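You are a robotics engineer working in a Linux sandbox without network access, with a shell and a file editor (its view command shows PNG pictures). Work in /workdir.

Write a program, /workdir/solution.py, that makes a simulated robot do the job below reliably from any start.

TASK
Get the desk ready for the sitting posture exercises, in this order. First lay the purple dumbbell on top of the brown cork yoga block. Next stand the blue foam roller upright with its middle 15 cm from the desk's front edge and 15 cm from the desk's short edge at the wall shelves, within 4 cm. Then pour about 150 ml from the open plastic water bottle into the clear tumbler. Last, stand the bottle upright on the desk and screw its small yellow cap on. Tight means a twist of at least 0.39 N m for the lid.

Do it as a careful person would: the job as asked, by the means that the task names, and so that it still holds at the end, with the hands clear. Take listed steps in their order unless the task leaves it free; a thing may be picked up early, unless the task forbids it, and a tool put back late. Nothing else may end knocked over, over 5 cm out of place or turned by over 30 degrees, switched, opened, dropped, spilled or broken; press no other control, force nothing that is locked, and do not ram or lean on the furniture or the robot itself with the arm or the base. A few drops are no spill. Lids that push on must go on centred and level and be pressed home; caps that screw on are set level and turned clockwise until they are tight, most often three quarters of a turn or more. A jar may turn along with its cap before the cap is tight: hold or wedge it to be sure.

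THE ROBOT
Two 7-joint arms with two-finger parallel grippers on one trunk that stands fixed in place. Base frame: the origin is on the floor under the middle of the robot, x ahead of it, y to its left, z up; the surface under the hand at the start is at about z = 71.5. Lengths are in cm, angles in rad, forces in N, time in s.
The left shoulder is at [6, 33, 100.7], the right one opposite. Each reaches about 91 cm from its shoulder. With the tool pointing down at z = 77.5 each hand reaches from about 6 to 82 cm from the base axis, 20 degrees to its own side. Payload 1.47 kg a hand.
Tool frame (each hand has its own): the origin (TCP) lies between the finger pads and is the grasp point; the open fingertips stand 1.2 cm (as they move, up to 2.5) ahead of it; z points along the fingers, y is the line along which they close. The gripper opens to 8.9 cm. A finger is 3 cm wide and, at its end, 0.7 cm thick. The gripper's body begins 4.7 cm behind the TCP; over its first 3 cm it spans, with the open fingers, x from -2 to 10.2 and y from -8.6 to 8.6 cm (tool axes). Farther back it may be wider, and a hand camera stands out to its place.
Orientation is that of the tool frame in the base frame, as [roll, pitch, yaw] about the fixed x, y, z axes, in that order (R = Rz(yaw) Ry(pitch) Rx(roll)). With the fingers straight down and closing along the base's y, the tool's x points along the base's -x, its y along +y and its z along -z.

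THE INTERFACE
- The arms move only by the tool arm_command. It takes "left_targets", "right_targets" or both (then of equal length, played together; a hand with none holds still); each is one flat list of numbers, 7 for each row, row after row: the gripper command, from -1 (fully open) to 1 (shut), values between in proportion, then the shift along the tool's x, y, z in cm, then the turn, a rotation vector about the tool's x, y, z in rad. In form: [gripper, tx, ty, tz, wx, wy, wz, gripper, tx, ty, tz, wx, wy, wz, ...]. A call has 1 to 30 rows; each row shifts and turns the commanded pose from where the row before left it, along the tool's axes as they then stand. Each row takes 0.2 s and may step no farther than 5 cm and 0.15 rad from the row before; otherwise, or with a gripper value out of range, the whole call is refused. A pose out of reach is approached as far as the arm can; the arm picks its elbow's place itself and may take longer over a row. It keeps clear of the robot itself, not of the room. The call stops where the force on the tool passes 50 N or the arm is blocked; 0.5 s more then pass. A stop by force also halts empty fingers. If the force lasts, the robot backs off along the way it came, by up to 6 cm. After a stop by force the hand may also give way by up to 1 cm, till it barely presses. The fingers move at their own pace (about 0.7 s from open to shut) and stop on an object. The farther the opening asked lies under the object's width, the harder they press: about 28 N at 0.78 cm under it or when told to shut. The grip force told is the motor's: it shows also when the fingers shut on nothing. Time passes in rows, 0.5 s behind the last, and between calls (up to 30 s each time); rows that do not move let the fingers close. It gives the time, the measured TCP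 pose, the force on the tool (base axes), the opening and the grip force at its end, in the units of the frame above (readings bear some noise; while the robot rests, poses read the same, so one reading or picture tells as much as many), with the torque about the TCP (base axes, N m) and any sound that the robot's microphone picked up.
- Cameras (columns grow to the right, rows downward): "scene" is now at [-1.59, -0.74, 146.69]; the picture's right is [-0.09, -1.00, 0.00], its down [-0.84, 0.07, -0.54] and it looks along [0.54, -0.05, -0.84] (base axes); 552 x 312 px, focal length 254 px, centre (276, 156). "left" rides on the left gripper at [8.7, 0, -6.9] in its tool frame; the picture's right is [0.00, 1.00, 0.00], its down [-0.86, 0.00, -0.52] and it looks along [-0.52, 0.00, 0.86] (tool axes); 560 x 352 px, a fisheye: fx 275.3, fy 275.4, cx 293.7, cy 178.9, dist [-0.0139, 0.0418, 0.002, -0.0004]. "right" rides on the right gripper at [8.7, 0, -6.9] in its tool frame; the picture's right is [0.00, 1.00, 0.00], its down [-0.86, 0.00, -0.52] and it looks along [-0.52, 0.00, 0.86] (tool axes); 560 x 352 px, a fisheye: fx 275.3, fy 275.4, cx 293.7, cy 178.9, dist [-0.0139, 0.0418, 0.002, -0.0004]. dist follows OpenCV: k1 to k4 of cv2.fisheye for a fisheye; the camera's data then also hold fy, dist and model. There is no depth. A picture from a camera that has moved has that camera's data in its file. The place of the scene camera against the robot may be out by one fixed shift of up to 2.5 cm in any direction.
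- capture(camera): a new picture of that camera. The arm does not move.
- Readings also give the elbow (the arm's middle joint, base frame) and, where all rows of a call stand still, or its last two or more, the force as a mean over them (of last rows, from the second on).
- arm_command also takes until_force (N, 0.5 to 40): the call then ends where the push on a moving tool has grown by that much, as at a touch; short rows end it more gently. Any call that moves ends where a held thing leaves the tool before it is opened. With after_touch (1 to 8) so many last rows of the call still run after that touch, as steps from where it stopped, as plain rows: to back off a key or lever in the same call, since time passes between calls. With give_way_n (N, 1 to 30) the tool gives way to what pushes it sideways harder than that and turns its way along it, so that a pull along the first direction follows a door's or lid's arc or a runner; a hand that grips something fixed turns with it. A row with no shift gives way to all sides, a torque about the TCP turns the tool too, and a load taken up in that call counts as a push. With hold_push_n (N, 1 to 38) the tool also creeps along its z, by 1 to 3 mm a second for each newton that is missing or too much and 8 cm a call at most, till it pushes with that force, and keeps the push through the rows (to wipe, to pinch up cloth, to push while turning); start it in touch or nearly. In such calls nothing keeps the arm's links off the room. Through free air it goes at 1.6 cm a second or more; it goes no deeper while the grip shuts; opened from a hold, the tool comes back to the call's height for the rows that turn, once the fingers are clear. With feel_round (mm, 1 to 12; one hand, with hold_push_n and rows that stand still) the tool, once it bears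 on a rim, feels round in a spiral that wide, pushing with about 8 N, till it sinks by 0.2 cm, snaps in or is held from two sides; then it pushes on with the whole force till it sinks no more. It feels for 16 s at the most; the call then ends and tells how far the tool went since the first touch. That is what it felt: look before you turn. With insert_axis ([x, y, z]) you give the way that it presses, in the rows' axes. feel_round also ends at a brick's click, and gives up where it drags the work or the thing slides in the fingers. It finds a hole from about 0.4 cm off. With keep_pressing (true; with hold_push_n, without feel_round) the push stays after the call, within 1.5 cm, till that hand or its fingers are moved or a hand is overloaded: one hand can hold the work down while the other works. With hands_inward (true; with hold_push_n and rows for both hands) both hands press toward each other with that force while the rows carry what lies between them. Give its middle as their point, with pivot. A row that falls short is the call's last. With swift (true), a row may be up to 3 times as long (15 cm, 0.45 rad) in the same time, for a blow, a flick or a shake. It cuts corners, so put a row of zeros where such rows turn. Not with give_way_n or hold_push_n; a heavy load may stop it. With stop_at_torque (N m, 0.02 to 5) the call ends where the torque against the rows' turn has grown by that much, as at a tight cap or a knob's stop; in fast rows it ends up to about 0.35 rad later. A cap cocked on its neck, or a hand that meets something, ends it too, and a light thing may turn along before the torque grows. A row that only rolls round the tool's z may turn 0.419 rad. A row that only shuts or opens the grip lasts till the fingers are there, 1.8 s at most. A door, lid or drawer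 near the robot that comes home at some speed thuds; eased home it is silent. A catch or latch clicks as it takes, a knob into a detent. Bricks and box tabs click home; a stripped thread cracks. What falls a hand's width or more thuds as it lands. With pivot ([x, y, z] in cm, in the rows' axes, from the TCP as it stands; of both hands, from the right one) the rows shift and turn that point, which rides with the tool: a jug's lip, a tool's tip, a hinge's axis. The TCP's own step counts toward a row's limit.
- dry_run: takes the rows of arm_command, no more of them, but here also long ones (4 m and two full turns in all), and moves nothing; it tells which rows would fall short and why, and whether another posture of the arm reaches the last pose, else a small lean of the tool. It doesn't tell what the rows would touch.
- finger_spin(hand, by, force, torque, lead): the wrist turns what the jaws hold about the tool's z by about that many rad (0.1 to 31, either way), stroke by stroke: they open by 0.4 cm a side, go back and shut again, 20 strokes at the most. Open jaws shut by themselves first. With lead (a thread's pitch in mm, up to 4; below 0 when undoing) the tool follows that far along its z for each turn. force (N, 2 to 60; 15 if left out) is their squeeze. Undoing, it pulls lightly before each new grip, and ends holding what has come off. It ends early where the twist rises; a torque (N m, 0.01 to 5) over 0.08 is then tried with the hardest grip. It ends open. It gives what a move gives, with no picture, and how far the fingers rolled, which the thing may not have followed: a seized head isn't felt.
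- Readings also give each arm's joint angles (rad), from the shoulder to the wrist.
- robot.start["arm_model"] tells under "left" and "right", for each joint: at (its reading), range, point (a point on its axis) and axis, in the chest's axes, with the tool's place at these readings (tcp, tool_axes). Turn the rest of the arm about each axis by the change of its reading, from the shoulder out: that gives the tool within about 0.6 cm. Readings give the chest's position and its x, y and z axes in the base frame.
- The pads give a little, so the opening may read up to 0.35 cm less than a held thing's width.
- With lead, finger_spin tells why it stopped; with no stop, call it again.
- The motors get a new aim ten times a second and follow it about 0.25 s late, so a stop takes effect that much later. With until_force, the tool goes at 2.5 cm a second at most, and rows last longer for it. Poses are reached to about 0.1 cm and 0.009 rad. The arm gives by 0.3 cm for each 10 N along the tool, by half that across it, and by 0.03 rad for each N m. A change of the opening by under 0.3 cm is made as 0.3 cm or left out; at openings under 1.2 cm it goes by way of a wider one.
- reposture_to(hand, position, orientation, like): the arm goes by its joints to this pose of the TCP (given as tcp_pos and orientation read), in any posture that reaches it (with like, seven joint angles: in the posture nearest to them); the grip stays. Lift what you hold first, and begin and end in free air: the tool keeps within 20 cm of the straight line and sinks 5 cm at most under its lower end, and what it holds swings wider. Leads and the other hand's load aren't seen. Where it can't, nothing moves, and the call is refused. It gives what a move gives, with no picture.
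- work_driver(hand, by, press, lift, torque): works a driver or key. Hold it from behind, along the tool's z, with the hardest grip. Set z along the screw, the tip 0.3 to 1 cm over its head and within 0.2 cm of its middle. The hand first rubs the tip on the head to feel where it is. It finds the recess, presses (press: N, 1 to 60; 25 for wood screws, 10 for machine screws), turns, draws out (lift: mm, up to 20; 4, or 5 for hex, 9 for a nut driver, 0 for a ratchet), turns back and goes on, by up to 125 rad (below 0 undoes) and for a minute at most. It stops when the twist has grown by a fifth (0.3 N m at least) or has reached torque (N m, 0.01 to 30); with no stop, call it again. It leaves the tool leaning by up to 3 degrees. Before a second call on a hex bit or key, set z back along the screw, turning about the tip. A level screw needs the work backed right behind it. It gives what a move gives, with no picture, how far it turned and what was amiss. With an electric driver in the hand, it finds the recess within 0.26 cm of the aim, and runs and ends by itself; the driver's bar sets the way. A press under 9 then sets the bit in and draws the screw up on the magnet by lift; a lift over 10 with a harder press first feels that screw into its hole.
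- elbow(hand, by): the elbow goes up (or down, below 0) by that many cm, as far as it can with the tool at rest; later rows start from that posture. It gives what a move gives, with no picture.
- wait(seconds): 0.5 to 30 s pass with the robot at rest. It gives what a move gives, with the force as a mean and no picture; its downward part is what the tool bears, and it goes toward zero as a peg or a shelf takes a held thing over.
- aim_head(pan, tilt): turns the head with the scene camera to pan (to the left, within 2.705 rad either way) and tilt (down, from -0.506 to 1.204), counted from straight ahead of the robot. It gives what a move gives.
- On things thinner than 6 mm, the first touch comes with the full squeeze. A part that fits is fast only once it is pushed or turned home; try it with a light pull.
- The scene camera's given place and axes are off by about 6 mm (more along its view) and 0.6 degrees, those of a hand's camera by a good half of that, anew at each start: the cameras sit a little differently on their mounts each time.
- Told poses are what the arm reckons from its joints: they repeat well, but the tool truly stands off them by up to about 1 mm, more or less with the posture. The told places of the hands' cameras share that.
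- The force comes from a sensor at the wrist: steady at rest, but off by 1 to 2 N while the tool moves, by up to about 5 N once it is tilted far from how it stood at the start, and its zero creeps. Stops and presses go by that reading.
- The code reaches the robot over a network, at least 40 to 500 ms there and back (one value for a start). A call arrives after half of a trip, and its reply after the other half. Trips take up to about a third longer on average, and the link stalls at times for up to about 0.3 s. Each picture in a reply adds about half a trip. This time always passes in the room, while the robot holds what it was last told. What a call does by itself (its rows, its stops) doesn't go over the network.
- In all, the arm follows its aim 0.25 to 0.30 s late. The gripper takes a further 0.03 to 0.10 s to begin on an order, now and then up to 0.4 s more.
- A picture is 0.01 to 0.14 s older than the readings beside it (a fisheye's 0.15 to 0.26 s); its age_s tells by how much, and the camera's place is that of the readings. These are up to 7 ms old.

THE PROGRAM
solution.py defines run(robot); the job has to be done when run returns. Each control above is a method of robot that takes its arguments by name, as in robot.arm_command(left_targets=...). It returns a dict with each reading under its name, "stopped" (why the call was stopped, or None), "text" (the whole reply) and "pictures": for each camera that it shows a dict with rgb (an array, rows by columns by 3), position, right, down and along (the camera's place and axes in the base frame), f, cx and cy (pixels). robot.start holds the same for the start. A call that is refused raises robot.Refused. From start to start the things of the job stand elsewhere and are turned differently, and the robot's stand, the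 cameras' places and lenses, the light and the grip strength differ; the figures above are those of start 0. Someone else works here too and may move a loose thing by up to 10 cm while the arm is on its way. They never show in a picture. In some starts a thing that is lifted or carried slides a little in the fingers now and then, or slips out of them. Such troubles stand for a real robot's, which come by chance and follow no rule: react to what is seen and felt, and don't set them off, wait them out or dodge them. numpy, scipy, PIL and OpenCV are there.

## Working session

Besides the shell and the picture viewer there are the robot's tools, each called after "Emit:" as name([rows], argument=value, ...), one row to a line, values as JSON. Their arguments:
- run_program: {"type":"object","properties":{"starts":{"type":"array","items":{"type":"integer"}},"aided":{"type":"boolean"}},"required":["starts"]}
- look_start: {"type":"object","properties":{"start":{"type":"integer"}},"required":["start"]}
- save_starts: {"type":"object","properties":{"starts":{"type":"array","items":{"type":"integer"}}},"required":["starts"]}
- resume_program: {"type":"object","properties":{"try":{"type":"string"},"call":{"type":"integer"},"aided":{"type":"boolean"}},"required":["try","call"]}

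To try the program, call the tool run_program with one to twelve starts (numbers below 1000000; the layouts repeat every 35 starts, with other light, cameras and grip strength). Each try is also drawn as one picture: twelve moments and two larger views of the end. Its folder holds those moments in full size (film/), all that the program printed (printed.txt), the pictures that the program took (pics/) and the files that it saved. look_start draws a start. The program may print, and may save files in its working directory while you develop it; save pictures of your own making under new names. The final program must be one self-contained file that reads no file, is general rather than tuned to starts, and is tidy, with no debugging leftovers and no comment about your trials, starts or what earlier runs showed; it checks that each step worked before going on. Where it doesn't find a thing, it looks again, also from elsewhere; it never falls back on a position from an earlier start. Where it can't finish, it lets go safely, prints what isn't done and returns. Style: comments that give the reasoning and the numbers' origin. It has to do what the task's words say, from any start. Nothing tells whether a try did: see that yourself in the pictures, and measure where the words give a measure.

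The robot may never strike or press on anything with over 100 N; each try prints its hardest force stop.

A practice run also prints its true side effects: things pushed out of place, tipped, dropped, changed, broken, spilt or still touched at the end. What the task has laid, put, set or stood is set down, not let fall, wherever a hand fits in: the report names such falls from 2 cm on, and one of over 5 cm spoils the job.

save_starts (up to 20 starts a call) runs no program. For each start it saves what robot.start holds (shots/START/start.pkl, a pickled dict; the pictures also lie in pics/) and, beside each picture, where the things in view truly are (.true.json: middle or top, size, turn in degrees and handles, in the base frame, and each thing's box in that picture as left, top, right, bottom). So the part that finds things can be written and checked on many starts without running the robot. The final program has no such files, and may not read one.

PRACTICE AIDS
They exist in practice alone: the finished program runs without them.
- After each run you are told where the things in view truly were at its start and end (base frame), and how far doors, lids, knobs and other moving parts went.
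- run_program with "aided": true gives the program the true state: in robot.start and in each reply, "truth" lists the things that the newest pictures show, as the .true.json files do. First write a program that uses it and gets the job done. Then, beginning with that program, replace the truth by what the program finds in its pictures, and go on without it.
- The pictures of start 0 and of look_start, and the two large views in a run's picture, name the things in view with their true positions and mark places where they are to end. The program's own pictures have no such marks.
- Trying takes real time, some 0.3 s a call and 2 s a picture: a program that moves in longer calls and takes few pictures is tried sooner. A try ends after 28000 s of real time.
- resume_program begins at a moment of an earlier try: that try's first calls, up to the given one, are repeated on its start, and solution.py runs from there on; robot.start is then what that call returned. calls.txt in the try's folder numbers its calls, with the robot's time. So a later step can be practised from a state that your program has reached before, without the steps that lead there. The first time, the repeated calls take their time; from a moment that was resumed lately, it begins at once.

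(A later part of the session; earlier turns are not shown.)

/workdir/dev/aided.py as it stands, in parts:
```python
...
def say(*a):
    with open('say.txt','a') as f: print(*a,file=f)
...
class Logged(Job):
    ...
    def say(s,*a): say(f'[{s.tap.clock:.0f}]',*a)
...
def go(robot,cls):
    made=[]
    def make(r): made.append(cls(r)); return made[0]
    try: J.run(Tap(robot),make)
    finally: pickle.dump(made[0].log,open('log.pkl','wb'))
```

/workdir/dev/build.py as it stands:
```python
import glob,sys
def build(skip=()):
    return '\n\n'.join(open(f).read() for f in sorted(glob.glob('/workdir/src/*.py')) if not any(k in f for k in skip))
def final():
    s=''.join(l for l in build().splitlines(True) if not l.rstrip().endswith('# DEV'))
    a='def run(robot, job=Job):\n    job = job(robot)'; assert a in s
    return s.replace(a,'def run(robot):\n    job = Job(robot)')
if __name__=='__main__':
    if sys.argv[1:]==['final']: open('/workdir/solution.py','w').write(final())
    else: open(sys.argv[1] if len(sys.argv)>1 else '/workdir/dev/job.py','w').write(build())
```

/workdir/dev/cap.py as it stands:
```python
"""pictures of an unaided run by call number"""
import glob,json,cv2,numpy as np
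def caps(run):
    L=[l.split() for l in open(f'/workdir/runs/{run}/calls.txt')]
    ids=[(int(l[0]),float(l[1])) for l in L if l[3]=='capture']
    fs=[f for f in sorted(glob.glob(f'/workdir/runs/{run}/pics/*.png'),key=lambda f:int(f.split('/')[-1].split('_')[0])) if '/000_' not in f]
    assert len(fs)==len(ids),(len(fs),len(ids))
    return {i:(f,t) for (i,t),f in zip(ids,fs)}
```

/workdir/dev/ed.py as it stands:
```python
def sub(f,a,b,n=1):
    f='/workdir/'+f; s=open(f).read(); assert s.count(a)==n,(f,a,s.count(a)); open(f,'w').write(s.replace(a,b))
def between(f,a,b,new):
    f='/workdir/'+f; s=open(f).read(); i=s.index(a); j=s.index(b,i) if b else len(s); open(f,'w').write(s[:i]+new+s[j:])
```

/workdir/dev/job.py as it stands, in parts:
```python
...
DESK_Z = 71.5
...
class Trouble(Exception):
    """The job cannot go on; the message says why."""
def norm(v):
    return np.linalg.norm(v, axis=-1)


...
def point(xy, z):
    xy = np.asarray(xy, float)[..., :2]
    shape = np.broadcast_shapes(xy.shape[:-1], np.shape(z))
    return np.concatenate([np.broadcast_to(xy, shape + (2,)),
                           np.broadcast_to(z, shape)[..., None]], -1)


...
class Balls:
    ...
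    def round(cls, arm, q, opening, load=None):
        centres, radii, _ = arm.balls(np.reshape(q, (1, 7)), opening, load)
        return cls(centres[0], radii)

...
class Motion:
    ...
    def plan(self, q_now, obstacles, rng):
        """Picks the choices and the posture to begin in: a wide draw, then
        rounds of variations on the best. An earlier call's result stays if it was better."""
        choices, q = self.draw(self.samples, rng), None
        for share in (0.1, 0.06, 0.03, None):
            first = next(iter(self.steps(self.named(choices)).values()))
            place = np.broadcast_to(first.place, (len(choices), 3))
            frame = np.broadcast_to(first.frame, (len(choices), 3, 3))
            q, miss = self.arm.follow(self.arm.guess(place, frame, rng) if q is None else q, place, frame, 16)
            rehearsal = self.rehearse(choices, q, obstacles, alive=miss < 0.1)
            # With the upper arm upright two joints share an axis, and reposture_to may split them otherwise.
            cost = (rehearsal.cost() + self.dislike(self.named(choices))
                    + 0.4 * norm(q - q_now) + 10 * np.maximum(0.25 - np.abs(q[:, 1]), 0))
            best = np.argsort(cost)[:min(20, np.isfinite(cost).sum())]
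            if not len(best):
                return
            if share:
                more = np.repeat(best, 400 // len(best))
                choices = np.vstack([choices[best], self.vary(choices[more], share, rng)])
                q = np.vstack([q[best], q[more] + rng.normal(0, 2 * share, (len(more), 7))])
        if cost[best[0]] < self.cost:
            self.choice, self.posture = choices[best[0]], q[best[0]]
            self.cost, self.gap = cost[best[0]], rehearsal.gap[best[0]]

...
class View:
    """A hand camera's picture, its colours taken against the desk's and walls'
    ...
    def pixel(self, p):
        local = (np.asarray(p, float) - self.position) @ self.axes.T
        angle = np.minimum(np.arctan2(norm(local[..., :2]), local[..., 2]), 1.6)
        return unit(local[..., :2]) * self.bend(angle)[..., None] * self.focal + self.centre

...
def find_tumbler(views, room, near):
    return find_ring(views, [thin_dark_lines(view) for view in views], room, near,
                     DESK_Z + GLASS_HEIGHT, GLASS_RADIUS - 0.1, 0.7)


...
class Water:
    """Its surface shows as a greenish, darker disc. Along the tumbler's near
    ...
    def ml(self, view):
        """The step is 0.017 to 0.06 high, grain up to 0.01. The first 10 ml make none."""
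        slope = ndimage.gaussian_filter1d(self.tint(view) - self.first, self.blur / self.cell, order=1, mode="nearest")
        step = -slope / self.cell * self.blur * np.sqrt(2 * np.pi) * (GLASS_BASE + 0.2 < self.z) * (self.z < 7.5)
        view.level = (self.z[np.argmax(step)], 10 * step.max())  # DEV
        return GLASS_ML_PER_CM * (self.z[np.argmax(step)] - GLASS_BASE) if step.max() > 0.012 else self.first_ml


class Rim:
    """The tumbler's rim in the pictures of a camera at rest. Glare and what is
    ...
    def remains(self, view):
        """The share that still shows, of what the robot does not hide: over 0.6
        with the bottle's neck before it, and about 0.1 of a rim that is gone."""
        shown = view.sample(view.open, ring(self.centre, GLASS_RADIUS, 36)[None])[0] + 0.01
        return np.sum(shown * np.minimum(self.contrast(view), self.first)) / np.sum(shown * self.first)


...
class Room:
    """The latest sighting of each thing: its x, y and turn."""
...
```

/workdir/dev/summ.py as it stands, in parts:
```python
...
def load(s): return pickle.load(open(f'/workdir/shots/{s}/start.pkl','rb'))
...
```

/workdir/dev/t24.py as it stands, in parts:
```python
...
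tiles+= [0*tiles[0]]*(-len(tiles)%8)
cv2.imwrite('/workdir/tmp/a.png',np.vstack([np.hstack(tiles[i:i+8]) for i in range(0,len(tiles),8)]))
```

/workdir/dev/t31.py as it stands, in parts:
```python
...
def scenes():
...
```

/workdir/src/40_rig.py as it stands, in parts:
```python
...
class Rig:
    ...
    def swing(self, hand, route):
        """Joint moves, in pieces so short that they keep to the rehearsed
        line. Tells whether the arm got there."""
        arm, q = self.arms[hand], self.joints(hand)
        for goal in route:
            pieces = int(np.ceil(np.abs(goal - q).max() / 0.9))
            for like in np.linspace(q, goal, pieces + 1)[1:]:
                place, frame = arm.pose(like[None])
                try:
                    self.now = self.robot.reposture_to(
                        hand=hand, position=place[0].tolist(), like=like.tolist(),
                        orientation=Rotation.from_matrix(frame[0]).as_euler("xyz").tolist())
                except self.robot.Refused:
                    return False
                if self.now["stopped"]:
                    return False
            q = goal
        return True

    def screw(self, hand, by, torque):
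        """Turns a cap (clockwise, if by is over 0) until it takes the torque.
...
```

Emit:
run_program(starts=[2022,2026,2027,2028,2030,2031,2032,2033,2034,2035,2036,2037], aided=false)

```text
start 2022: the program ran to its end; ended at 315 s after 222 calls; force stops 0; side effects: none; picture: runs/037_start2022/film.png
truly, at the start (base frame, cm): dumbbell middle [37.0, 3.0, 74.1], turned 0.0 degrees; yoga block middle [74.6, 36.0, 75.2], turned 38.0 degrees; foam roller middle [39.1, 16.6, 86.5], turned -115.0 degrees; desk top [66.5, -30.0, 71.5], turned -90.0 degrees; water bottle middle [38.1, -11.1, 82.1], turned -95.0 degrees; tumbler middle [28.4, -34.1, 76.1], turned 150.0 degrees; start key middle [55.7, -19.5, 75.1], slid to -0.0 (shut 0.0, open 0.2); timer dial middle [57.4, -11.6, 75.9], turned to 0.0 degrees (shut 0.0, open 270.0); stretch timer middle [57.0, -15.0, 73.3], turned -90.0 degrees; lid middle [29.0, -5.0, 72.1], turned -90.0 degrees; hourglass middle [68.5, -25.5, 77.7], turned -90.0 degrees
truly, at the end (base frame, cm): dumbbell middle [74.5, 35.4, 81.6], turned 40.0 degrees; yoga block middle [74.6, 36.0, 75.2], turned 38.0 degrees; foam roller middle [39.2, 29.8, 86.5], turned -119.0 degrees; desk top [66.5, -30.0, 71.5], turned -90.0 degrees; water bottle middle [42.1, -18.3, 82.1], turned -30.0 degrees; tumbler middle [28.4, -34.1, 76.1], turned 150.0 degrees; lid middle [42.1, -18.3, 92.5], turned -5.0 degrees; start key middle [55.7, -19.5, 75.1], slid to -0.0 (shut 0.0, open 0.2); timer dial middle [57.4, -11.6, 75.9], turned to 0.0 degrees (shut 0.0, open 270.0); stretch timer middle [57.0, -15.0, 73.3], turned -90.0 degrees; hourglass middle [68.5, -25.5, 77.7], turned -90.0 degrees; massage ball middle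 [61.0, 4.0, 75.2], turned -90.0 degrees; ball tray middle [61.0, 8.0, 73.0], turned -90.0 degrees; massage ball middle [61.0, 12.0, 75.2], turned -90.0 degrees
truly, parts that move: start key slides from 0 (shut) to 2 (open) mm: -0 at the start, -0 to -0 on the way, -0 at the end; timer dial turns from 0 (shut) to 270 (open) degrees: 0 at the start, 0 to 0 on the way, 0 at the end; left pedal turns from 0 (shut) to 360 (open) degrees: -0 at the start, -0 to -0 on the way, -0 at the end
The job is done, with about 143 ml in the tumbler.

start 2026: the program ran to its end; ended at 362 s after 219 calls; force stops 0; side effects: none; picture: runs/037_start2026/film.png
truly, at the start (base frame, cm): dumbbell middle [42.0, 3.0, 74.1], turned 0.0 degrees; yoga block middle [65.5, 35.4, 75.2], turned 40.0 degrees; foam roller middle [43.2, 17.0, 86.5], turned 94.0 degrees; desk top [71.5, -30.0, 71.5], turned -90.0 degrees; water bottle middle [48.9, -6.2, 82.1], turned -88.0 degrees; tumbler middle [44.6, -42.6, 76.1], turned -144.0 degrees; lid middle [34.0, -5.0, 72.1], turned -90.0 degrees; massage ball middle [66.0, 12.0, 75.2], turned -90.0 degrees
truly, at the end (base frame, cm): dumbbell middle [65.8, 35.6, 81.6], turned 40.0 degrees; yoga block middle [65.5, 35.4, 75.2], turned 40.0 degrees; foam roller middle [44.3, 30.1, 86.5], turned 98.0 degrees; desk top [71.5, -30.0, 71.5], turned -90.0 degrees; water bottle middle [51.2, -15.1, 82.1], turned -41.0 degrees; tumbler middle [44.6, -42.6, 76.1], turned -144.0 degrees; lid middle [51.2, -15.1, 92.5], turned 7.0 degrees; timer dial middle [62.4, -11.6, 75.9], turned to 0.0 degrees (shut 0.0, open 270.0); start key middle [60.7, -19.5, 75.1], slid to -0.0 (shut 0.0, open 0.2); stretch timer middle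 [62.0, -15.0, 73.3], turned -90.0 degrees; massage ball middle [66.0, 4.0, 75.2], turned -90.0 degrees; massage ball middle [66.0, 12.0, 75.2], turned -90.0 degrees; ball tray middle [66.0, 8.0, 73.0], turned -90.0 degrees; hourglass middle [73.5, -25.5, 77.7], turned -90.0 degrees; resistance tube grip middle [74.8, 14.6, 72.8], turned -90.0 degrees
truly, parts that move: timer dial turns from 0 (shut) to 270 (open) degrees: 0 at the start, 0 to 0 on the way, 0 at the end; start key slides from 0 (shut) to 2 (open) mm: -0 at the start, -0 to -0 on the way, -0 at the end; left pedal turns from 0 (shut) to 360 (open) degrees: -0 at the start, -0 to -0 on the way, -0 at the end
The job is done, with about 143 ml in the tumbler.

start 2027: the program ran to its end; ended at 296 s after 214 calls; force stops 0; side effects: none; picture: runs/037_start2027/film.png
truly, at the start (base frame, cm): dumbbell middle [41.4, -15.1, 74.1], turned -179.0 degrees; yoga block middle [62.0, 29.9, 75.2], turned -43.0 degrees; foam roller middle [36.6, 15.2, 86.5], turned 87.0 degrees; desk top [66.5, -35.0, 71.5], turned -90.0 degrees; water bottle middle [28.9, -34.1, 82.1], turned 171.0 degrees; tumbler middle [43.8, -28.4, 76.1], turned 5.0 degrees; massage ball middle [61.0, 7.0, 75.2], turned -90.0 degrees; massage ball middle [61.0, -1.0, 75.2], turned -90.0 degrees; lid middle [29.0, -10.0, 72.1], turned -90.0 degrees; ball tray middle [61.0, 3.0, 73.0], turned -90.0 degrees; timer dial middle [57.4, -16.6, 75.9], turned to 0.0 degrees (shut 0.0, open 270.0)
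truly, at the end (base frame, cm): dumbbell middle [61.3, 30.2, 81.6], turned -43.0 degrees; yoga block middle [62.0, 29.9, 75.2], turned -43.0 degrees; foam roller middle [39.0, 25.5, 86.5], turned 98.0 degrees; desk top [66.5, -35.0, 71.5], turned -90.0 degrees; water bottle middle [45.6, -10.6, 82.1], turned -112.0 degrees; tumbler middle [43.8, -28.4, 76.1], turned 5.0 degrees; lid middle [45.6, -10.6, 92.5], turned 3.0 degrees; timer dial middle [57.4, -16.6, 75.9], turned to 0.0 degrees (shut 0.0, open 270.0); massage ball middle [61.0, -1.0, 75.2], turned -90.0 degrees; stretch timer middle [57.0, -20.0, 73.3], turned -90.0 degrees; start key middle [55.7, -24.5, 75.1], slid to -0.0 (shut 0.0, open 0.2); massage ball middle [61.0, 7.0, 75.2], turned -90.0 degrees; ball tray middle [61.0, 3.0, 73.0], turned -90.0 degrees; hourglass middle [68.5, -30.5, 77.7], turned -90.0 degrees; resistance tube grip middle [69.8, 9.6, 72.8], turned -90.0 degrees; resistance tube middle [78.8, -4.3, 72.1]
truly, parts that move: timer dial turns from 0 (shut) to 270 (open) degrees: 0 at the start, 0 to 0 on the way, 0 at the end; start key slides from 0 (shut) to 2 (open) mm: -0 at the start, -0 to -0 on the way, -0 at the end
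The job is done, with about 145 ml in the tumbler.

start 2028: the program ran to its end; ended at 429 s after 284 calls; force stops 0; side effects: none; picture: runs/037_start2028/film.png
truly, at the start (base frame, cm): dumbbell middle [54.2, 5.5, 74.1], turned 88.0 degrees; yoga block middle [84.5, 26.5, 75.2], turned -171.0 degrees; foam roller middle [35.9, 17.1, 86.5], turned 3.0 degrees; desk top [71.5, -35.0, 71.5], turned -90.0 degrees; water bottle middle [51.5, -15.4, 82.1], turned 79.0 degrees; tumbler middle [43.2, -37.0, 76.1], turned 158.0 degrees; start key middle [60.7, -24.5, 75.1], slid to -0.0 (shut 0.0, open 0.2); timer dial middle [62.5, -16.5, 75.9], turned to 0.0 degrees (shut 0.0, open 270.0); stretch timer middle [62.0, -20.0, 73.3], turned -90.0 degrees; hourglass middle [73.5, -30.5, 77.7], turned -90.0 degrees; lid middle [34.0, -10.0, 72.1], turned -90.0 degrees
truly, at the end (base frame, cm): dumbbell middle [85.0, 25.9, 81.6], turned 14.0 degrees; yoga block middle [84.5, 26.5, 75.2], turned -171.0 degrees; foam roller middle [43.4, 25.1, 86.5], turned -6.0 degrees; desk top [71.5, -35.0, 71.5], turned -90.0 degrees; water bottle middle [47.8, -13.3, 82.1], turned 93.0 degrees; tumbler middle [43.2, -37.0, 76.1], turned 159.0 degrees; lid middle [47.8, -13.3, 92.5], turned 1.0 degrees; massage ball middle [66.0, -1.0, 75.2], turned -90.0 degrees; timer dial middle [62.5, -16.5, 75.9], turned to 0.0 degrees (shut 0.0, open 270.0); massage ball middle [66.0, 7.0, 75.2], turned -90.0 degrees; ball tray middle [66.0, 3.0, 73.0], turned -90.0 degrees; stretch timer middle [62.0, -20.0, 73.3], turned -90.0 degrees; start key middle [60.7, -24.5, 75.1], slid to -0.0 (shut 0.0, open 0.2); resistance tube grip middle [74.8, 9.6, 72.8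], turned -90.0 degrees; hourglass middle [73.5, -30.5, 77.7], turned -90.0 degrees; resistance tube middle [83.8, -4.3, 72.1]
truly, parts that move: start key slides from 0 (shut) to 2 (open) mm: -0 at the start, -0 to -0 on the way, -0 at the end; timer dial turns from 0 (shut) to 270 (open) degrees: 0 at the start, 0 to 0 on the way, 0 at the end
stand_roller: the hand does not bear the roller; trying again
pour: no clear way on for the right arm; trying again
The job is done, with about 142 ml in the tumbler.

start 2030: the program ran to its end; ended at 339 s after 218 calls; force stops 0; side effects: none; picture: runs/037_start2030/film.png
truly, at the start (base frame, cm): dumbbell middle [37.0, 3.0, 74.1], turned 0.0 degrees; yoga block middle [58.4, 35.2, 75.2], turned -59.0 degrees; foam roller middle [37.0, 15.0, 86.5], turned -90.0 degrees; desk top [66.5, -30.0, 71.5], turned -90.0 degrees; water bottle middle [32.2, -21.8, 82.1], turned -127.0 degrees; tumbler middle [39.4, -41.1, 76.1], turned -98.0 degrees; start key middle [55.7, -19.5, 75.1], slid to -0.0 (shut 0.0, open 0.2); lid middle [29.0, -5.0, 72.1], turned -90.0 degrees; timer dial middle [57.4, -11.6, 75.9], turned to 0.0 degrees (shut 0.0, open 270.0); massage ball middle [61.0, 12.0, 75.2], turned -90.0 degrees; massage ball middle [61.0, 4.0, 75.2], turned -90.0 degrees; stretch timer middle [57.0, -15.0, 73.3], turned -90.0 degrees; ball tray middle [61.0, 8.0, 73.0], turned -90.0 degrees; hourglass middle [68.5, -25.5, 77.7], turned -90.0 degrees
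truly, at the end (base frame, cm): dumbbell middle [58.6, 35.2, 81.6], turned 119.0 degrees; yoga block middle [58.4, 35.2, 75.2], turned -59.0 degrees; foam roller middle [39.4, 30.1, 86.5], turned -87.0 degrees; desk top [66.5, -30.0, 71.5], turned -90.0 degrees; water bottle middle [44.3, -16.6, 82.1], turned -93.0 degrees; tumbler middle [39.4, -41.1, 76.1], turned -98.0 degrees; lid middle [44.3, -16.6, 92.5], turned -11.0 degrees; timer dial middle [57.4, -11.6, 75.9], turned to 0.0 degrees (shut 0.0, open 270.0); start key middle [55.7, -19.5, 75.1], slid to -0.0 (shut 0.0, open 0.2); stretch timer middle [57.0, -15.0, 73.3], turned -90.0 degrees; massage ball middle [61.0, 4.0, 75.2], turned -90.0 degrees; hourglass middle [68.5, -25.5, 77.7], turned -90.0 degrees; massage ball middle [61.0, 12.0, 75.2], turned -90.0 degrees; ball tray middle [61.0, 8.0, 73.0], turned -90.0 degrees; resistance tube middle [78.8, 0.7, 72.1]; resistance tube grip middle [69.8, 14.6, 72.8], turned -90.0 degrees
truly, parts that move: start key slides from 0 (shut) to 2 (open) mm: -0 at the start, -0 to -0 on the way, -0 at the end; timer dial turns from 0 (shut) to 270 (open) degrees: 0 at the start, 0 to 0 on the way, 0 at the end; left pedal turns from 0 (shut) to 360 (open) degrees: -0 at the start, -0 to -0 on the way, -0 at the end
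The job is done, with about 143 ml in the tumbler.

start 2031: the program ran to its end; ended at 352 s after 235 calls; force stops 0; side effects: none; picture: runs/037_start2031/film.png
truly, at the start (base frame, cm): dumbbell middle [44.2, 0.1, 74.1], turned -163.0 degrees; yoga block middle [74.1, 35.4, 75.2], turned -137.0 degrees; foam roller middle [45.7, 15.3, 86.5], turned -99.0 degrees; desk top [66.5, -30.0, 71.5], turned -90.0 degrees; water bottle middle [45.8, -10.5, 82.1], turned -87.0 degrees; tumbler middle [33.7, -44.8, 76.1], turned 41.0 degrees; lid middle [29.0, -5.0, 72.1], turned -90.0 degrees; massage ball middle [61.0, 12.0, 75.2], turned -90.0 degrees; start key middle [55.7, -19.5, 75.1], slid to -0.0 (shut 0.0, open 0.2); massage ball middle [61.0, 4.0, 75.2], turned -90.0 degrees; timer dial middle [57.5, -11.5, 75.9], turned to 0.0 degrees (shut 0.0, open 270.0); ball tray middle [61.0, 8.0, 73.0], turned -90.0 degrees; stretch timer middle [57.0, -15.0, 73.3], turned -90.0 degrees
truly, at the end (base frame, cm): dumbbell middle [73.8, 35.7, 81.6], turned -137.0 degrees; yoga block middle [74.1, 35.4, 75.2], turned -137.0 degrees; foam roller middle [39.2, 30.4, 86.5], turned -94.0 degrees; desk top [66.5, -30.0, 71.5], turned -90.0 degrees; water bottle middle [44.5, -18.0, 82.1], turned -74.0 degrees; tumbler middle [33.7, -44.8, 76.1], turned 41.0 degrees; lid middle [44.5, -18.0, 92.5], turned 18.0 degrees; timer dial middle [57.5, -11.5, 75.9], turned to 0.0 degrees (shut 0.0, open 270.0); start key middle [55.7, -19.5, 75.1], slid to -0.0 (shut 0.0, open 0.2); stretch timer middle [57.0, -15.0, 73.3], turned -90.0 degrees; massage ball middle [61.0, 4.0, 75.2], turned -90.0 degrees; hourglass middle [68.5, -25.5, 77.7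], turned -90.0 degrees; ball tray middle [61.0, 8.0, 73.0], turned -90.0 degrees; massage ball middle [61.0, 12.0, 75.2], turned -90.0 degrees
truly, parts that move: start key slides from 0 (shut) to 2 (open) mm: -0 at the start, -0 to -0 on the way, -0 at the end; timer dial turns from 0 (shut) to 270 (open) degrees: 0 at the start, 0 to 0 on the way, 0 at the end; left pedal turns from 0 (shut) to 360 (open) degrees: -0 at the start, -0 to -0 on the way, -0 at the end
The job is done, with about 140 ml in the tumbler.

start 2032: the program ran to its end; ended at 351 s after 223 calls; force stops 0; side effects: none; picture: runs/037_start2032/film.png
truly, at the start (base frame, cm): dumbbell middle [39.5, 8.1, 74.1], turned -3.0 degrees; yoga block middle [82.9, 38.1, 75.2], turned -8.0 degrees; foam roller middle [41.6, 27.3, 86.5], turned 46.0 degrees; desk top [71.5, -25.0, 71.5], turned -90.0 degrees; water bottle middle [35.3, -14.6, 82.1], turned 100.0 degrees; tumbler middle [41.4, -32.3, 76.1], turned 17.0 degrees; hourglass middle [73.5, -20.5, 77.7], turned -90.0 degrees; start key middle [60.7, -14.5, 75.1], slid to -0.0 (shut 0.0, open 0.2); face cloth middle [71.1, -42.1, 71.8], its own corners [[55.6, -26.3, 71.8], [55.3, -56.5, 71.8], [85.7, -57.3, 71.8], [85.9, -27.1, 71.8]], 100% lying open; stretch timer middle [62.0, -10.0, 73.3], turned -90.0 degrees; timer dial middle [62.5, -6.5, 75.9], turned to 0.0 degrees (shut 0.0, open 270.0); left pedal middle [72.0, -68.8, 89.6], turned to -0.0 degrees (shut 0.0, open 360.0)
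truly, at the end (base frame, cm): dumbbell middle [82.2, 37.8, 81.6], turned -8.0 degrees; yoga block middle [82.9, 38.1, 75.2], turned -8.0 degrees; foam roller middle [43.7, 35.0, 86.5], turned 51.0 degrees; desk top [71.5, -25.0, 71.5], turned -90.0 degrees; water bottle middle [45.4, -14.9, 82.1], turned 101.0 degrees; tumbler middle [41.4, -32.3, 76.1], turned 17.0 degrees; lid middle [45.4, -14.9, 92.5], turned 9.0 degrees; timer dial middle [62.5, -6.5, 75.9], turned to 0.0 degrees (shut 0.0, open 270.0); start key middle [60.7, -14.5, 75.1], slid to -0.0 (shut 0.0, open 0.2); stretch timer middle [62.0, -10.0, 73.3], turned -90.0 degrees; massage ball middle [66.0, 9.0, 75.2], turned -90.0 degrees; hourglass middle [73.5, -20.5, 77.7], turned -90.0 degrees; ball tray middle [66.0, 13.0, 73.0], turned -90.0 degrees; massage ball middle [66.0, 17.0, 75.2], turned -90.0 degrees; resistance tube middle [83.8, 5.7, 72.1]; resistance tube grip middle [74.8, 19.6, 72.8], turned -90.0 degrees
truly, parts that move: start key slides from 0 (shut) to 2 (open) mm: -0 at the start, -0 to -0 on the way, -0 at the end; timer dial turns from 0 (shut) to 270 (open) degrees: 0 at the start, 0 to 0 on the way, 0 at the end; left pedal turns from 0 (shut) to 360 (open) degrees: -0 at the start, -0 to -0 on the way, -0 at the end
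The job is done, with about 145 ml in the tumbler.

start 2033: the program ran to its end; ended at 320 s after 199 calls; force stops 0; side effects: none; picture: runs/037_start2033/film.png
truly, at the start (base frame, cm): dumbbell middle [37.0, -2.0, 74.1], turned 0.0 degrees; yoga block middle [54.7, 27.8, 75.2], turned 94.0 degrees; foam roller middle [37.0, 10.0, 86.5], turned -90.0 degrees; desk top [66.5, -35.0, 71.5], turned -90.0 degrees; water bottle middle [44.3, -10.6, 82.1], turned -80.0 degrees; tumbler middle [45.4, -27.9, 76.1], turned -95.0 degrees; massage ball middle [61.0, 7.0, 75.2], turned -90.0 degrees; massage ball middle [61.0, -1.0, 75.2], turned -90.0 degrees; ball tray middle [61.0, 3.0, 73.0], turned -90.0 degrees; lid middle [29.0, -10.0, 72.1], turned -90.0 degrees; timer dial middle [57.5, -16.5, 75.9], turned to 0.0 degrees (shut 0.0, open 270.0); resistance tube grip middle [69.8, 9.6, 72.8], turned -90.0 degrees; start key middle [55.7, -24.5, 75.1], slid to -0.0 (shut 0.0, open 0.2)
truly, at the end (base frame, cm): dumbbell middle [54.4, 28.4, 81.6], turned 96.0 degrees; yoga block middle [54.7, 27.8, 75.2], turned 94.0 degrees; foam roller middle [38.5, 25.9, 86.5], turned -90.0 degrees; desk top [66.5, -35.0, 71.5], turned -90.0 degrees; water bottle middle [31.3, -27.4, 82.1], turned -72.0 degrees; tumbler middle [45.4, -27.9, 76.1], turned -95.0 degrees; lid middle [31.3, -27.4, 92.5], turned 8.0 degrees; start key middle [55.7, -24.5, 75.1], slid to -0.0 (shut 0.0, open 0.2); timer dial middle [57.5, -16.5, 75.9], turned to 0.0 degrees (shut 0.0, open 270.0); stretch timer middle [57.0, -20.0, 73.3], turned -90.0 degrees
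truly, parts that move: timer dial turns from 0 (shut) to 270 (open) degrees: 0 at the start, 0 to 0 on the way, 0 at the end; start key slides from 0 (shut) to 2 (open) mm: -0 at the start, -0 to -0 on the way, -0 at the end; left pedal turns from 0 (shut) to 360 (open) degrees: -0 at the start, -0 to -0 on the way, -0 at the end
The job is done, with about 145 ml in the tumbler.

start 2034: the program ran to its end; ended at 396 s after 205 calls; force stops 0; side effects: none; picture: runs/037_start2034/film.png
truly, at the start (base frame, cm): dumbbell middle [37.0, 3.0, 74.1], turned 0.0 degrees; yoga block middle [55.3, 36.1, 75.2], turned 103.0 degrees; foam roller middle [37.0, 15.0, 86.5], turned -90.0 degrees; desk top [66.5, -30.0, 71.5], turned -90.0 degrees; water bottle middle [31.6, -13.2, 82.1], turned 121.0 degrees; tumbler middle [42.2, -15.9, 76.1], turned 75.0 degrees; lid middle [29.0, -5.0, 72.1], turned -90.0 degrees; massage ball middle [61.0, 12.0, 75.2], turned -90.0 degrees; timer dial middle [57.4, -11.6, 75.9], turned to 0.0 degrees (shut 0.0, open 270.0); start key middle [55.7, -19.5, 75.1], slid to -0.0 (shut 0.0, open 0.2); stretch timer middle [57.0, -15.0, 73.3], turned -90.0 degrees; massage ball middle [61.0, 4.0, 75.2], turned -90.0 degrees; ball tray middle [61.0, 8.0, 73.0], turned -90.0 degrees
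truly, at the end (base frame, cm): dumbbell middle [55.1, 36.3, 81.6], turned 115.0 degrees; yoga block middle [55.3, 36.1, 75.2], turned 103.0 degrees; foam roller middle [39.1, 30.6, 86.5], turned -94.0 degrees; desk top [66.5, -30.0, 71.5], turned -90.0 degrees; water bottle middle [30.8, -24.5, 82.1], turned 86.0 degrees; tumbler middle [42.2, -15.9, 76.1], turned 75.0 degrees; lid middle [30.8, -24.5, 92.5], turned 2.0 degrees; start key middle [55.7, -19.5, 75.1], slid to -0.0 (shut 0.0, open 0.2); timer dial middle [57.4, -11.6, 75.9], turned to 0.0 degrees (shut 0.0, open 270.0); stretch timer middle [57.0, -15.0, 73.3], turned -90.0 degrees; hourglass middle [68.5, -25.5, 77.7], turned -90.0 degrees
truly, parts that move: timer dial turns from 0 (shut) to 270 (open) degrees: 0 at the start, 0 to 0 on the way, 0 at the end; start key slides from 0 (shut) to 2 (open) mm: -0 at the start, -0 to -0 on the way, -0 at the end
The job is done, with about 153 ml in the tumbler.

start 2035: the program ran to its end; ended at 411 s after 265 calls; force stops 0; side effects: none; picture: runs/037_start2035/film.png
truly, at the start (base frame, cm): dumbbell middle [42.0, 3.0, 74.1], turned 0.0 degrees; yoga block middle [81.4, 29.4, 75.2], turned 175.0 degrees; foam roller middle [37.2, 18.1, 86.5], turned 61.0 degrees; desk top [71.5, -30.0, 71.5], turned -90.0 degrees; water bottle middle [42.8, -17.7, 82.1], turned -3.0 degrees; tumbler middle [46.9, -44.0, 76.1], turned 80.0 degrees; start key middle [60.7, -19.5, 75.1], slid to -0.0 (shut 0.0, open 0.2); timer dial middle [62.5, -11.5, 75.9], turned to 0.0 degrees (shut 0.0, open 270.0); hourglass middle [73.5, -25.5, 77.7], turned -90.0 degrees; stretch timer middle [62.0, -15.0, 73.3], turned -90.0 degrees
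truly, at the end (base frame, cm): dumbbell middle [81.7, 28.8, 81.6], turned 178.0 degrees; yoga block middle [81.4, 29.4, 75.2], turned 175.0 degrees; foam roller middle [44.1, 30.5, 86.5], turned 55.0 degrees; desk top [71.5, -30.0, 71.5], turned -90.0 degrees; water bottle middle [44.3, -24.3, 82.1], turned -113.0 degrees; tumbler middle [46.9, -44.0, 76.1], turned 80.0 degrees; lid middle [44.3, -24.3, 92.5], turned -8.0 degrees; start key middle [60.7, -19.5, 75.1], slid to -0.0 (shut 0.0, open 0.2); timer dial middle [62.5, -11.5, 75.9], turned to 0.0 degrees (shut 0.0, open 270.0); stretch timer middle [62.0, -15.0, 73.3], turned -90.0 degrees; hourglass middle [73.5, -25.5, 77.7], turned -90.0 degrees; massage ball middle [66.0, 4.0, 75.2], turned -90.0 degrees
truly, parts that move: start key slides from 0 (shut) to 2 (open) mm: -0 at the start, -0 to -0 on the way, -0 at the end; timer dial turns from 0 (shut) to 270 (open) degrees: 0 at the start, 0 to 0 on the way, 0 at the end
pour: the tumbler has been moved; trying again
screw_cap_on: the bottle had to be stood where both hands have room; trying again
The job is done, with about 140 ml in the tumbler.

start 2036: the program ran to its end; ended at 310 s after 226 calls; force stops 0; side effects: none; picture: runs/037_start2036/film.png
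truly, at the start (base frame, cm): dumbbell middle [37.0, -2.0, 74.1], turned 0.0 degrees; yoga block middle [72.3, 29.7, 75.2], turned 120.0 degrees; foam roller middle [40.6, 16.1, 86.5], turned -88.0 degrees; desk top [66.5, -35.0, 71.5], turned -90.0 degrees; water bottle middle [36.2, -13.0, 82.1], turned -148.0 degrees; tumbler middle [40.0, -30.4, 76.1], turned 127.0 degrees; start key middle [55.7, -24.5, 75.1], slid to -0.0 (shut 0.0, open 0.2); timer dial middle [57.4, -16.6, 75.9], turned to 0.0 degrees (shut 0.0, open 270.0); stretch timer middle [57.0, -20.0, 73.3], turned -90.0 degrees; lid middle [29.0, -10.0, 72.1], turned -90.0 degrees; massage ball middle [61.0, 7.0, 75.2], turned -90.0 degrees; massage ball middle [61.0, -1.0, 75.2], turned -90.0 degrees; hourglass middle [68.5, -30.5, 77.7], turned -90.0 degrees; ball tray middle [61.0, 3.0, 73.0], turned -90.0 degrees
truly, at the end (base frame, cm): dumbbell middle [72.7, 29.9, 81.6], turned 121.0 degrees; yoga block middle [72.3, 29.7, 75.2], turned 120.0 degrees; foam roller middle [38.8, 25.8, 86.5], turned -91.0 degrees; desk top [66.5, -35.0, 71.5], turned -90.0 degrees; water bottle middle [46.3, -21.1, 82.1], turned -87.0 degrees; tumbler middle [40.0, -30.4, 76.1], turned 127.0 degrees; lid middle [46.3, -21.1, 92.5], turned -5.0 degrees; timer dial middle [57.4, -16.6, 75.9], turned to 0.0 degrees (shut 0.0, open 270.0); start key middle [55.7, -24.5, 75.1], slid to -0.0 (shut 0.0, open 0.2); stretch timer middle [57.0, -20.0, 73.3], turned -90.0 degrees; massage ball middle [61.0, -1.0, 75.2], turned -90.0 degrees; hourglass middle [68.5, -30.5, 77.7], turned -90.0 degrees; massage ball middle [61.0, 7.0, 75.2], turned -90.0 degrees; ball tray middle [61.0, 3.0, 73.0], turned -90.0 degrees
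truly, parts that move: start key slides from 0 (shut) to 2 (open) mm: -0 at the start, -0 to -0 on the way, -0 at the end; timer dial turns from 0 (shut) to 270 (open) degrees: 0 at the start, 0 to 0 on the way, 0 at the end; left pedal turns from 0 (shut) to 360 (open) degrees: -0 at the start, -0 to -0 on the way, -0 at the end
The job is done, with about 150 ml in the tumbler.

start 2037: the program ran to its end; ended at 451 s after 230 calls; force stops 0; side effects: none; picture: runs/037_start2037/film.png
truly, at the start (base frame, cm): dumbbell middle [42.0, 3.0, 74.1], turned 0.0 degrees; yoga block middle [74.3, 33.2, 75.2], turned 168.0 degrees; foam roller middle [49.2, 15.0, 86.5], turned 172.0 degrees; desk top [71.5, -30.0, 71.5], turned -90.0 degrees; water bottle middle [42.7, -12.0, 82.1], turned -85.0 degrees; tumbler middle [45.9, -25.4, 76.1], turned 154.0 degrees; massage ball middle [66.0, 12.0, 75.2], turned -90.0 degrees; massage ball middle [66.0, 4.0, 75.2], turned -90.0 degrees; lid middle [34.0, -5.0, 72.1], turned -90.0 degrees; ball tray middle [66.0, 8.0, 73.0], turned -90.0 degrees
truly, at the end (base frame, cm): dumbbell middle [73.7, 32.1, 81.6], turned -13.0 degrees; yoga block middle [74.3, 33.2, 75.2], turned 168.0 degrees; foam roller middle [43.5, 29.6, 86.5], turned 170.0 degrees; desk top [71.5, -30.0, 71.5], turned -90.0 degrees; water bottle middle [45.0, -13.6, 82.1], turned -71.0 degrees; tumbler middle [45.9, -25.4, 76.1], turned 154.0 degrees; lid middle [45.0, -13.6, 92.5], turned -2.0 degrees; timer dial middle [62.4, -11.6, 75.9], turned to 0.0 degrees (shut 0.0, open 270.0); start key middle [60.7, -19.5, 75.1], slid to -0.0 (shut 0.0, open 0.2); stretch timer middle [62.0, -15.0, 73.3], turned -90.0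 degrees; massage ball middle [66.0, 4.0, 75.2], turned -90.0 degrees; massage ball middle [66.0, 12.0, 75.2], turned -90.0 degrees; ball tray middle [66.0, 8.0, 73.0], turned -90.0 degrees; hourglass middle [73.5, -25.5, 77.7], turned -90.0 degrees
truly, parts that move: timer dial turns from 0 (shut) to 270 (open) degrees: 0 at the start, 0 to 0 on the way, 0 at the end; start key slides from 0 (shut) to 2 (open) mm: -0 at the start, -0 to -0 on the way, -0 at the end; left pedal turns from 0 (shut) to 360 (open) degrees: -0 at the start, -0 to -0 on the way, -0 at the end
The job is done, with about 150 ml in the tumbler.
```

```bash
cd /workdir; python3 - <<'EOF'
import itertools
L=[l.split() for l in open('runs/037_start2035/calls.txt')]
out=[]
for k,g in itertools.groupby(L,key=lambda l:l[3]):
    g=list(g); out.append(f"{g[0][0]}@{float(g[0][1]):.0f}{k[0]}{len(g) if len(g)>1 else ''}")
print(' '.join(out[55:130]))
EOF
python3 - <<'EOF'
import sys; sys.path.insert(0,'dev')
from cap import *
C=caps('037_start2035'); print(' '.join(f"{i}{f.split('_')[-1][0]}" for i,(f,t) in C.items() if 70<i<200))
EOF
```

```text
79@140c 80@141a 81@142c 82@142a2 84@147c 85@152a 86@152c 87@153w 88@155a 89@155c 90@157a 91@157c 92@158w 93@158c 94@159a 95@160c2 97@161a 98@161c2 100@163a 101@163c2 103@164a 104@165c2 106@166a 107@166c2 109@168a 110@168c2 112@169a 113@169c2 115@173a 116@173c2 118@175a 119@175c3 122@178a 123@178c 124@179a 125@179c 126@180a 127@180c 128@181a 129@181c 130@182a 131@182c 132@183a 133@184c 134@184a 135@185c 136@186a 137@186c 138@187a 139@187c 140@188a 141@188c 142@189a 143@189c 144@190a 145@190c 146@191a 147@191c 148@193a 149@194w 150@194c3 153@196a 154@196c 155@197a 156@198c 157@198a 158@198c 159@205a4 163@211c 164@213a2 166@218c 167@221a 168@221c 169@224r2 171@227a
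72l 77l 79r 81r 84r 86r 89r 91r 93l 95r 96l 98r 99l 101r 102l 104r 105l 107r 108l 110r 111l 113r 114l 116r 117l 119r 120l 121l 123l 125l 127l 129l 131l 133l 135l 137l 139l 141l 143l 145l 147l 150l 151l 152l 154l 156l 158l 163r 166r 168r 172l 174l 176l 182r 184r 187r 189r 192r 194r 196r 198r
```

```bash
cd /workdir; python3 - <<'EOF'
import sys; sys.path.insert(0,'dev')
from cap import *; from job import *
C=caps('037_start2035'); ims=[]
def V(i):
    f,t=C[i]; p=json.load(open(f.replace('.png','.json'))); p['rgb']=cv2.imread(f)[...,::-1]; return View(p,[]),p['rgb'][...,::-1]
at=np.array([46.9,-44,0]); v,_=V(77); room=Room(); room.corner=np.array([29,45.]); at=find_tumbler([v],room,at); print(at); rim=Rim(v,at)
w=Water(V(121)[0],at,0)
for i in (77,96,105,114,120,121,123,125,127,129,131,133,135,137,139,141,143,145,147,150,151,152,154,156,158):
    v,im=V(i); print(i,round(rim.remains(v),2),round(w.ml(v)),end=' | ')
    if i in(77,121,141,147,152,154,156,158):
        u=v.pixel(point(at,DESK_Z+8)).astype(int); im=cv2.resize(im[max(0,u[1]-80):u[1]+80,u[0]-90:u[0]+90],(396,352)); cv2.putText(im,str(i),(3,16),0,0.6,(0,255,255),2); ims.append(im)
cv2.imwrite('tmp/a.png',np.vstack([np.hstack(ims[:4]),np.hstack(ims[4:])]))
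EOF
```

```text
[ 47.175 -43.85    0.   ]
77 1.0 0 | 96 0.48 0 | 105 0.5 0 | 114 0.49 0 | 120 0.49 0 | 121 0.51 0 | 123 0.47 0 | 125 0.48 0 | 127 0.46 0 | 129 0.51 0 | 131 0.48 0 | 133 0.49 0 | 135 0.49 23 | 137 0.52 48 | 139 0.51 62 | 141 0.52 72 | 143 0.52 87 | 145 0.47 108 | 147 0.47 132 | 150 0.46 137 | 151 0.45 137 | 152 0.47 137 | 154 0.45 137 | 156 0.47 140 | 158 0.43 142 | 
```

View /workdir/tmp/a.png

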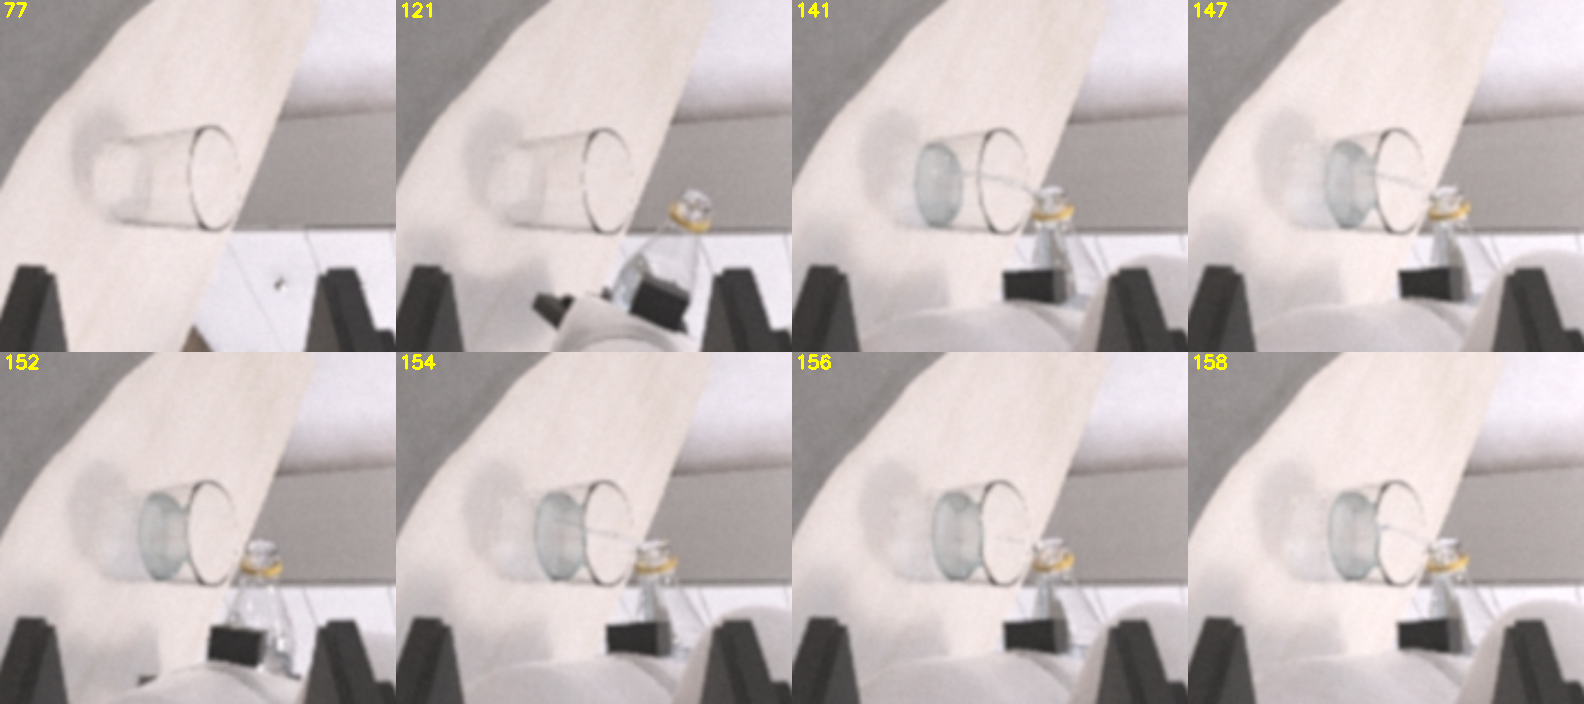

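```bash
cd /workdir; sed -n 73,78p runs/037_start2035/calls.txt; python3 - <<'EOF'
import sys; sys.path.insert(0,'dev')
from cap import *
import glob
C=caps('037_start2035')
for i in (77,93,96,121): p=json.load(open(C[i][0].replace('.png','.json'))); print(i,p['position'],p['along'],p['age_s'])
# for all runs: shift between a picture taken right after a reposture and the next one of that camera from the same place
for run in sorted(glob.glob('runs/03[567]_*')):
    run=run.split('/')[-1]; C=caps(run); L=[l.split() for l in open(f'runs/{run}/calls.txt')]; out=[]
    for i,(f,t) in C.items():
        if L[i-2][3]!='reposture_to': continue
        p=json.load(open(f.replace('.png','.json'))); cam=f.split('_')[-1]
        nxt=[g for k,(g,_) in C.items() if k>i and g.endswith(cam)]
        if not nxt: continue
        q=json.load(open(nxt[0].replace('.png','.json')))
        if np.linalg.norm(np.subtract(p['position'],q['position']))<1:
            a,b=(np.float32(cv2.imread(x,0)) for x in (f,nxt[0])); s=cv2.phaseCorrelate(a,b)[0]
            out.append('%.1fpx/%.2fcm'%(np.hypot(*s),np.linalg.norm(np.subtract(p['position'],q['position']))))
    print(run[-4:],*out,end=' | ')
EOF
```

```text
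73 118.6 s arm_command
74 134.3 s reposture_to
75 136.0 s reposture_to
76 137.7 s reposture_to
77 137.8 s capture
78 139.6 s arm_command
77 [73.77, -14.52, 102.16] [-0.585, -0.6304, -0.5102] 0.167
93 [73.73, -14.62, 102.17] [-0.5855, -0.6296, -0.5106] 0.182
96 [73.73, -14.61, 102.17] [-0.5854, -0.6297, -0.5106] 0.16
121 [73.73, -14.62, 102.17] [-0.5854, -0.6297, -0.5106] 0.158
2000 1.0px/0.08cm | 2001 0.5px/0.01cm | 2002 0.0px/0.02cm | 2004 0.5px/0.02cm | 2005 0.1px/0.01cm | 2006 0.0px/0.01cm | 2007 0.8px/0.00cm | 2008 0.0px/0.01cm | 2010 0.0px/0.01cm | 2011 0.1px/0.02cm | 2012 0.2px/0.03cm | 2013 0.1px/0.04cm | 2014 0.1px/0.07cm | 2015 0.3px/0.12cm | 2016 0.0px/0.02cm | 2017 0.1px/0.03cm | 2018 0.2px/0.04cm | 2019 0.2px/0.04cm | 2020 1.5px/0.12cm | 2021 0.2px/0.01cm | 2022 0.0px/0.02cm | 2023 0.0px/0.00cm | 2024 0.2px/0.02cm | 2025 0.1px/0.03cm | 2022 0.8px/0.01cm | 2026 0.1px/0.01cm | 2027 0.9px/0.17cm | 2028 0.5px/0.05cm | 2030 0.1px/0.03cm | 2031 0.5px/0.02cm | 2032 0.1px/0.02cm | 2033 0.3px/0.03cm | 2034 0.1px/0.01cm | 2035 0.8px/0.11cm | 2036 0.3px/0.01cm | 2037 0.0px/0.01cm | 
```

```bash
cd /workdir; cp solution.py tmp/solution_v2.py; python3 - <<'EOF'
import sys; sys.path.insert(0,'/workdir/dev')
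from ed import *
sub('src/40_rig.py','''            q = goal
        return True
''','''            q = goal
        self.now = self.robot.wait(seconds=0.5)      # the arm is still settling, and pictures are up to 0.26 s old
        return True
''')
EOF
python3 dev/build.py; cat dev/stub_logged.py; cat > solution.py <<'EOF'
import sys,pickle; sys.path.insert(0,'/workdir/dev')
import aided; from aided import *
WANT={27:-1,18:1,16:1,33:1,9:-1,1:1,31:1,25:1,29:1,4:-1,0:1}
class Fake(Logged):
    def faces_rolled(s):
        new=s.first_print is None; k=super().faces_rolled()
        if new and s.first_print is not None:
            S=pickle.load(open('/workdir/tmp/scenes.pkl','rb')); lay=min(WANT,key=lambda i:sum(norm(S[i][1][n][:2]-s.room.at[n][:2]) for n in('block','tumbler','bottle')))
            k=WANT[lay]; end=-1 if np.cos(s.room.at['dumbbell'][2])>0 else 1
            s.first_print=ndimage.rotate(s.first_print,-60*k*end,reshape=False,order=1); s.say('PRETEND',lay,k)
        return k
    def stand_roller(s): raise Trouble('dumbbell only')
def run(robot): aided.go(robot,Fake)
EOF
```

```text
import sys; sys.path.insert(0,'/workdir/dev')
import aided
def run(robot): aided.go(robot,aided.Logged)
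```

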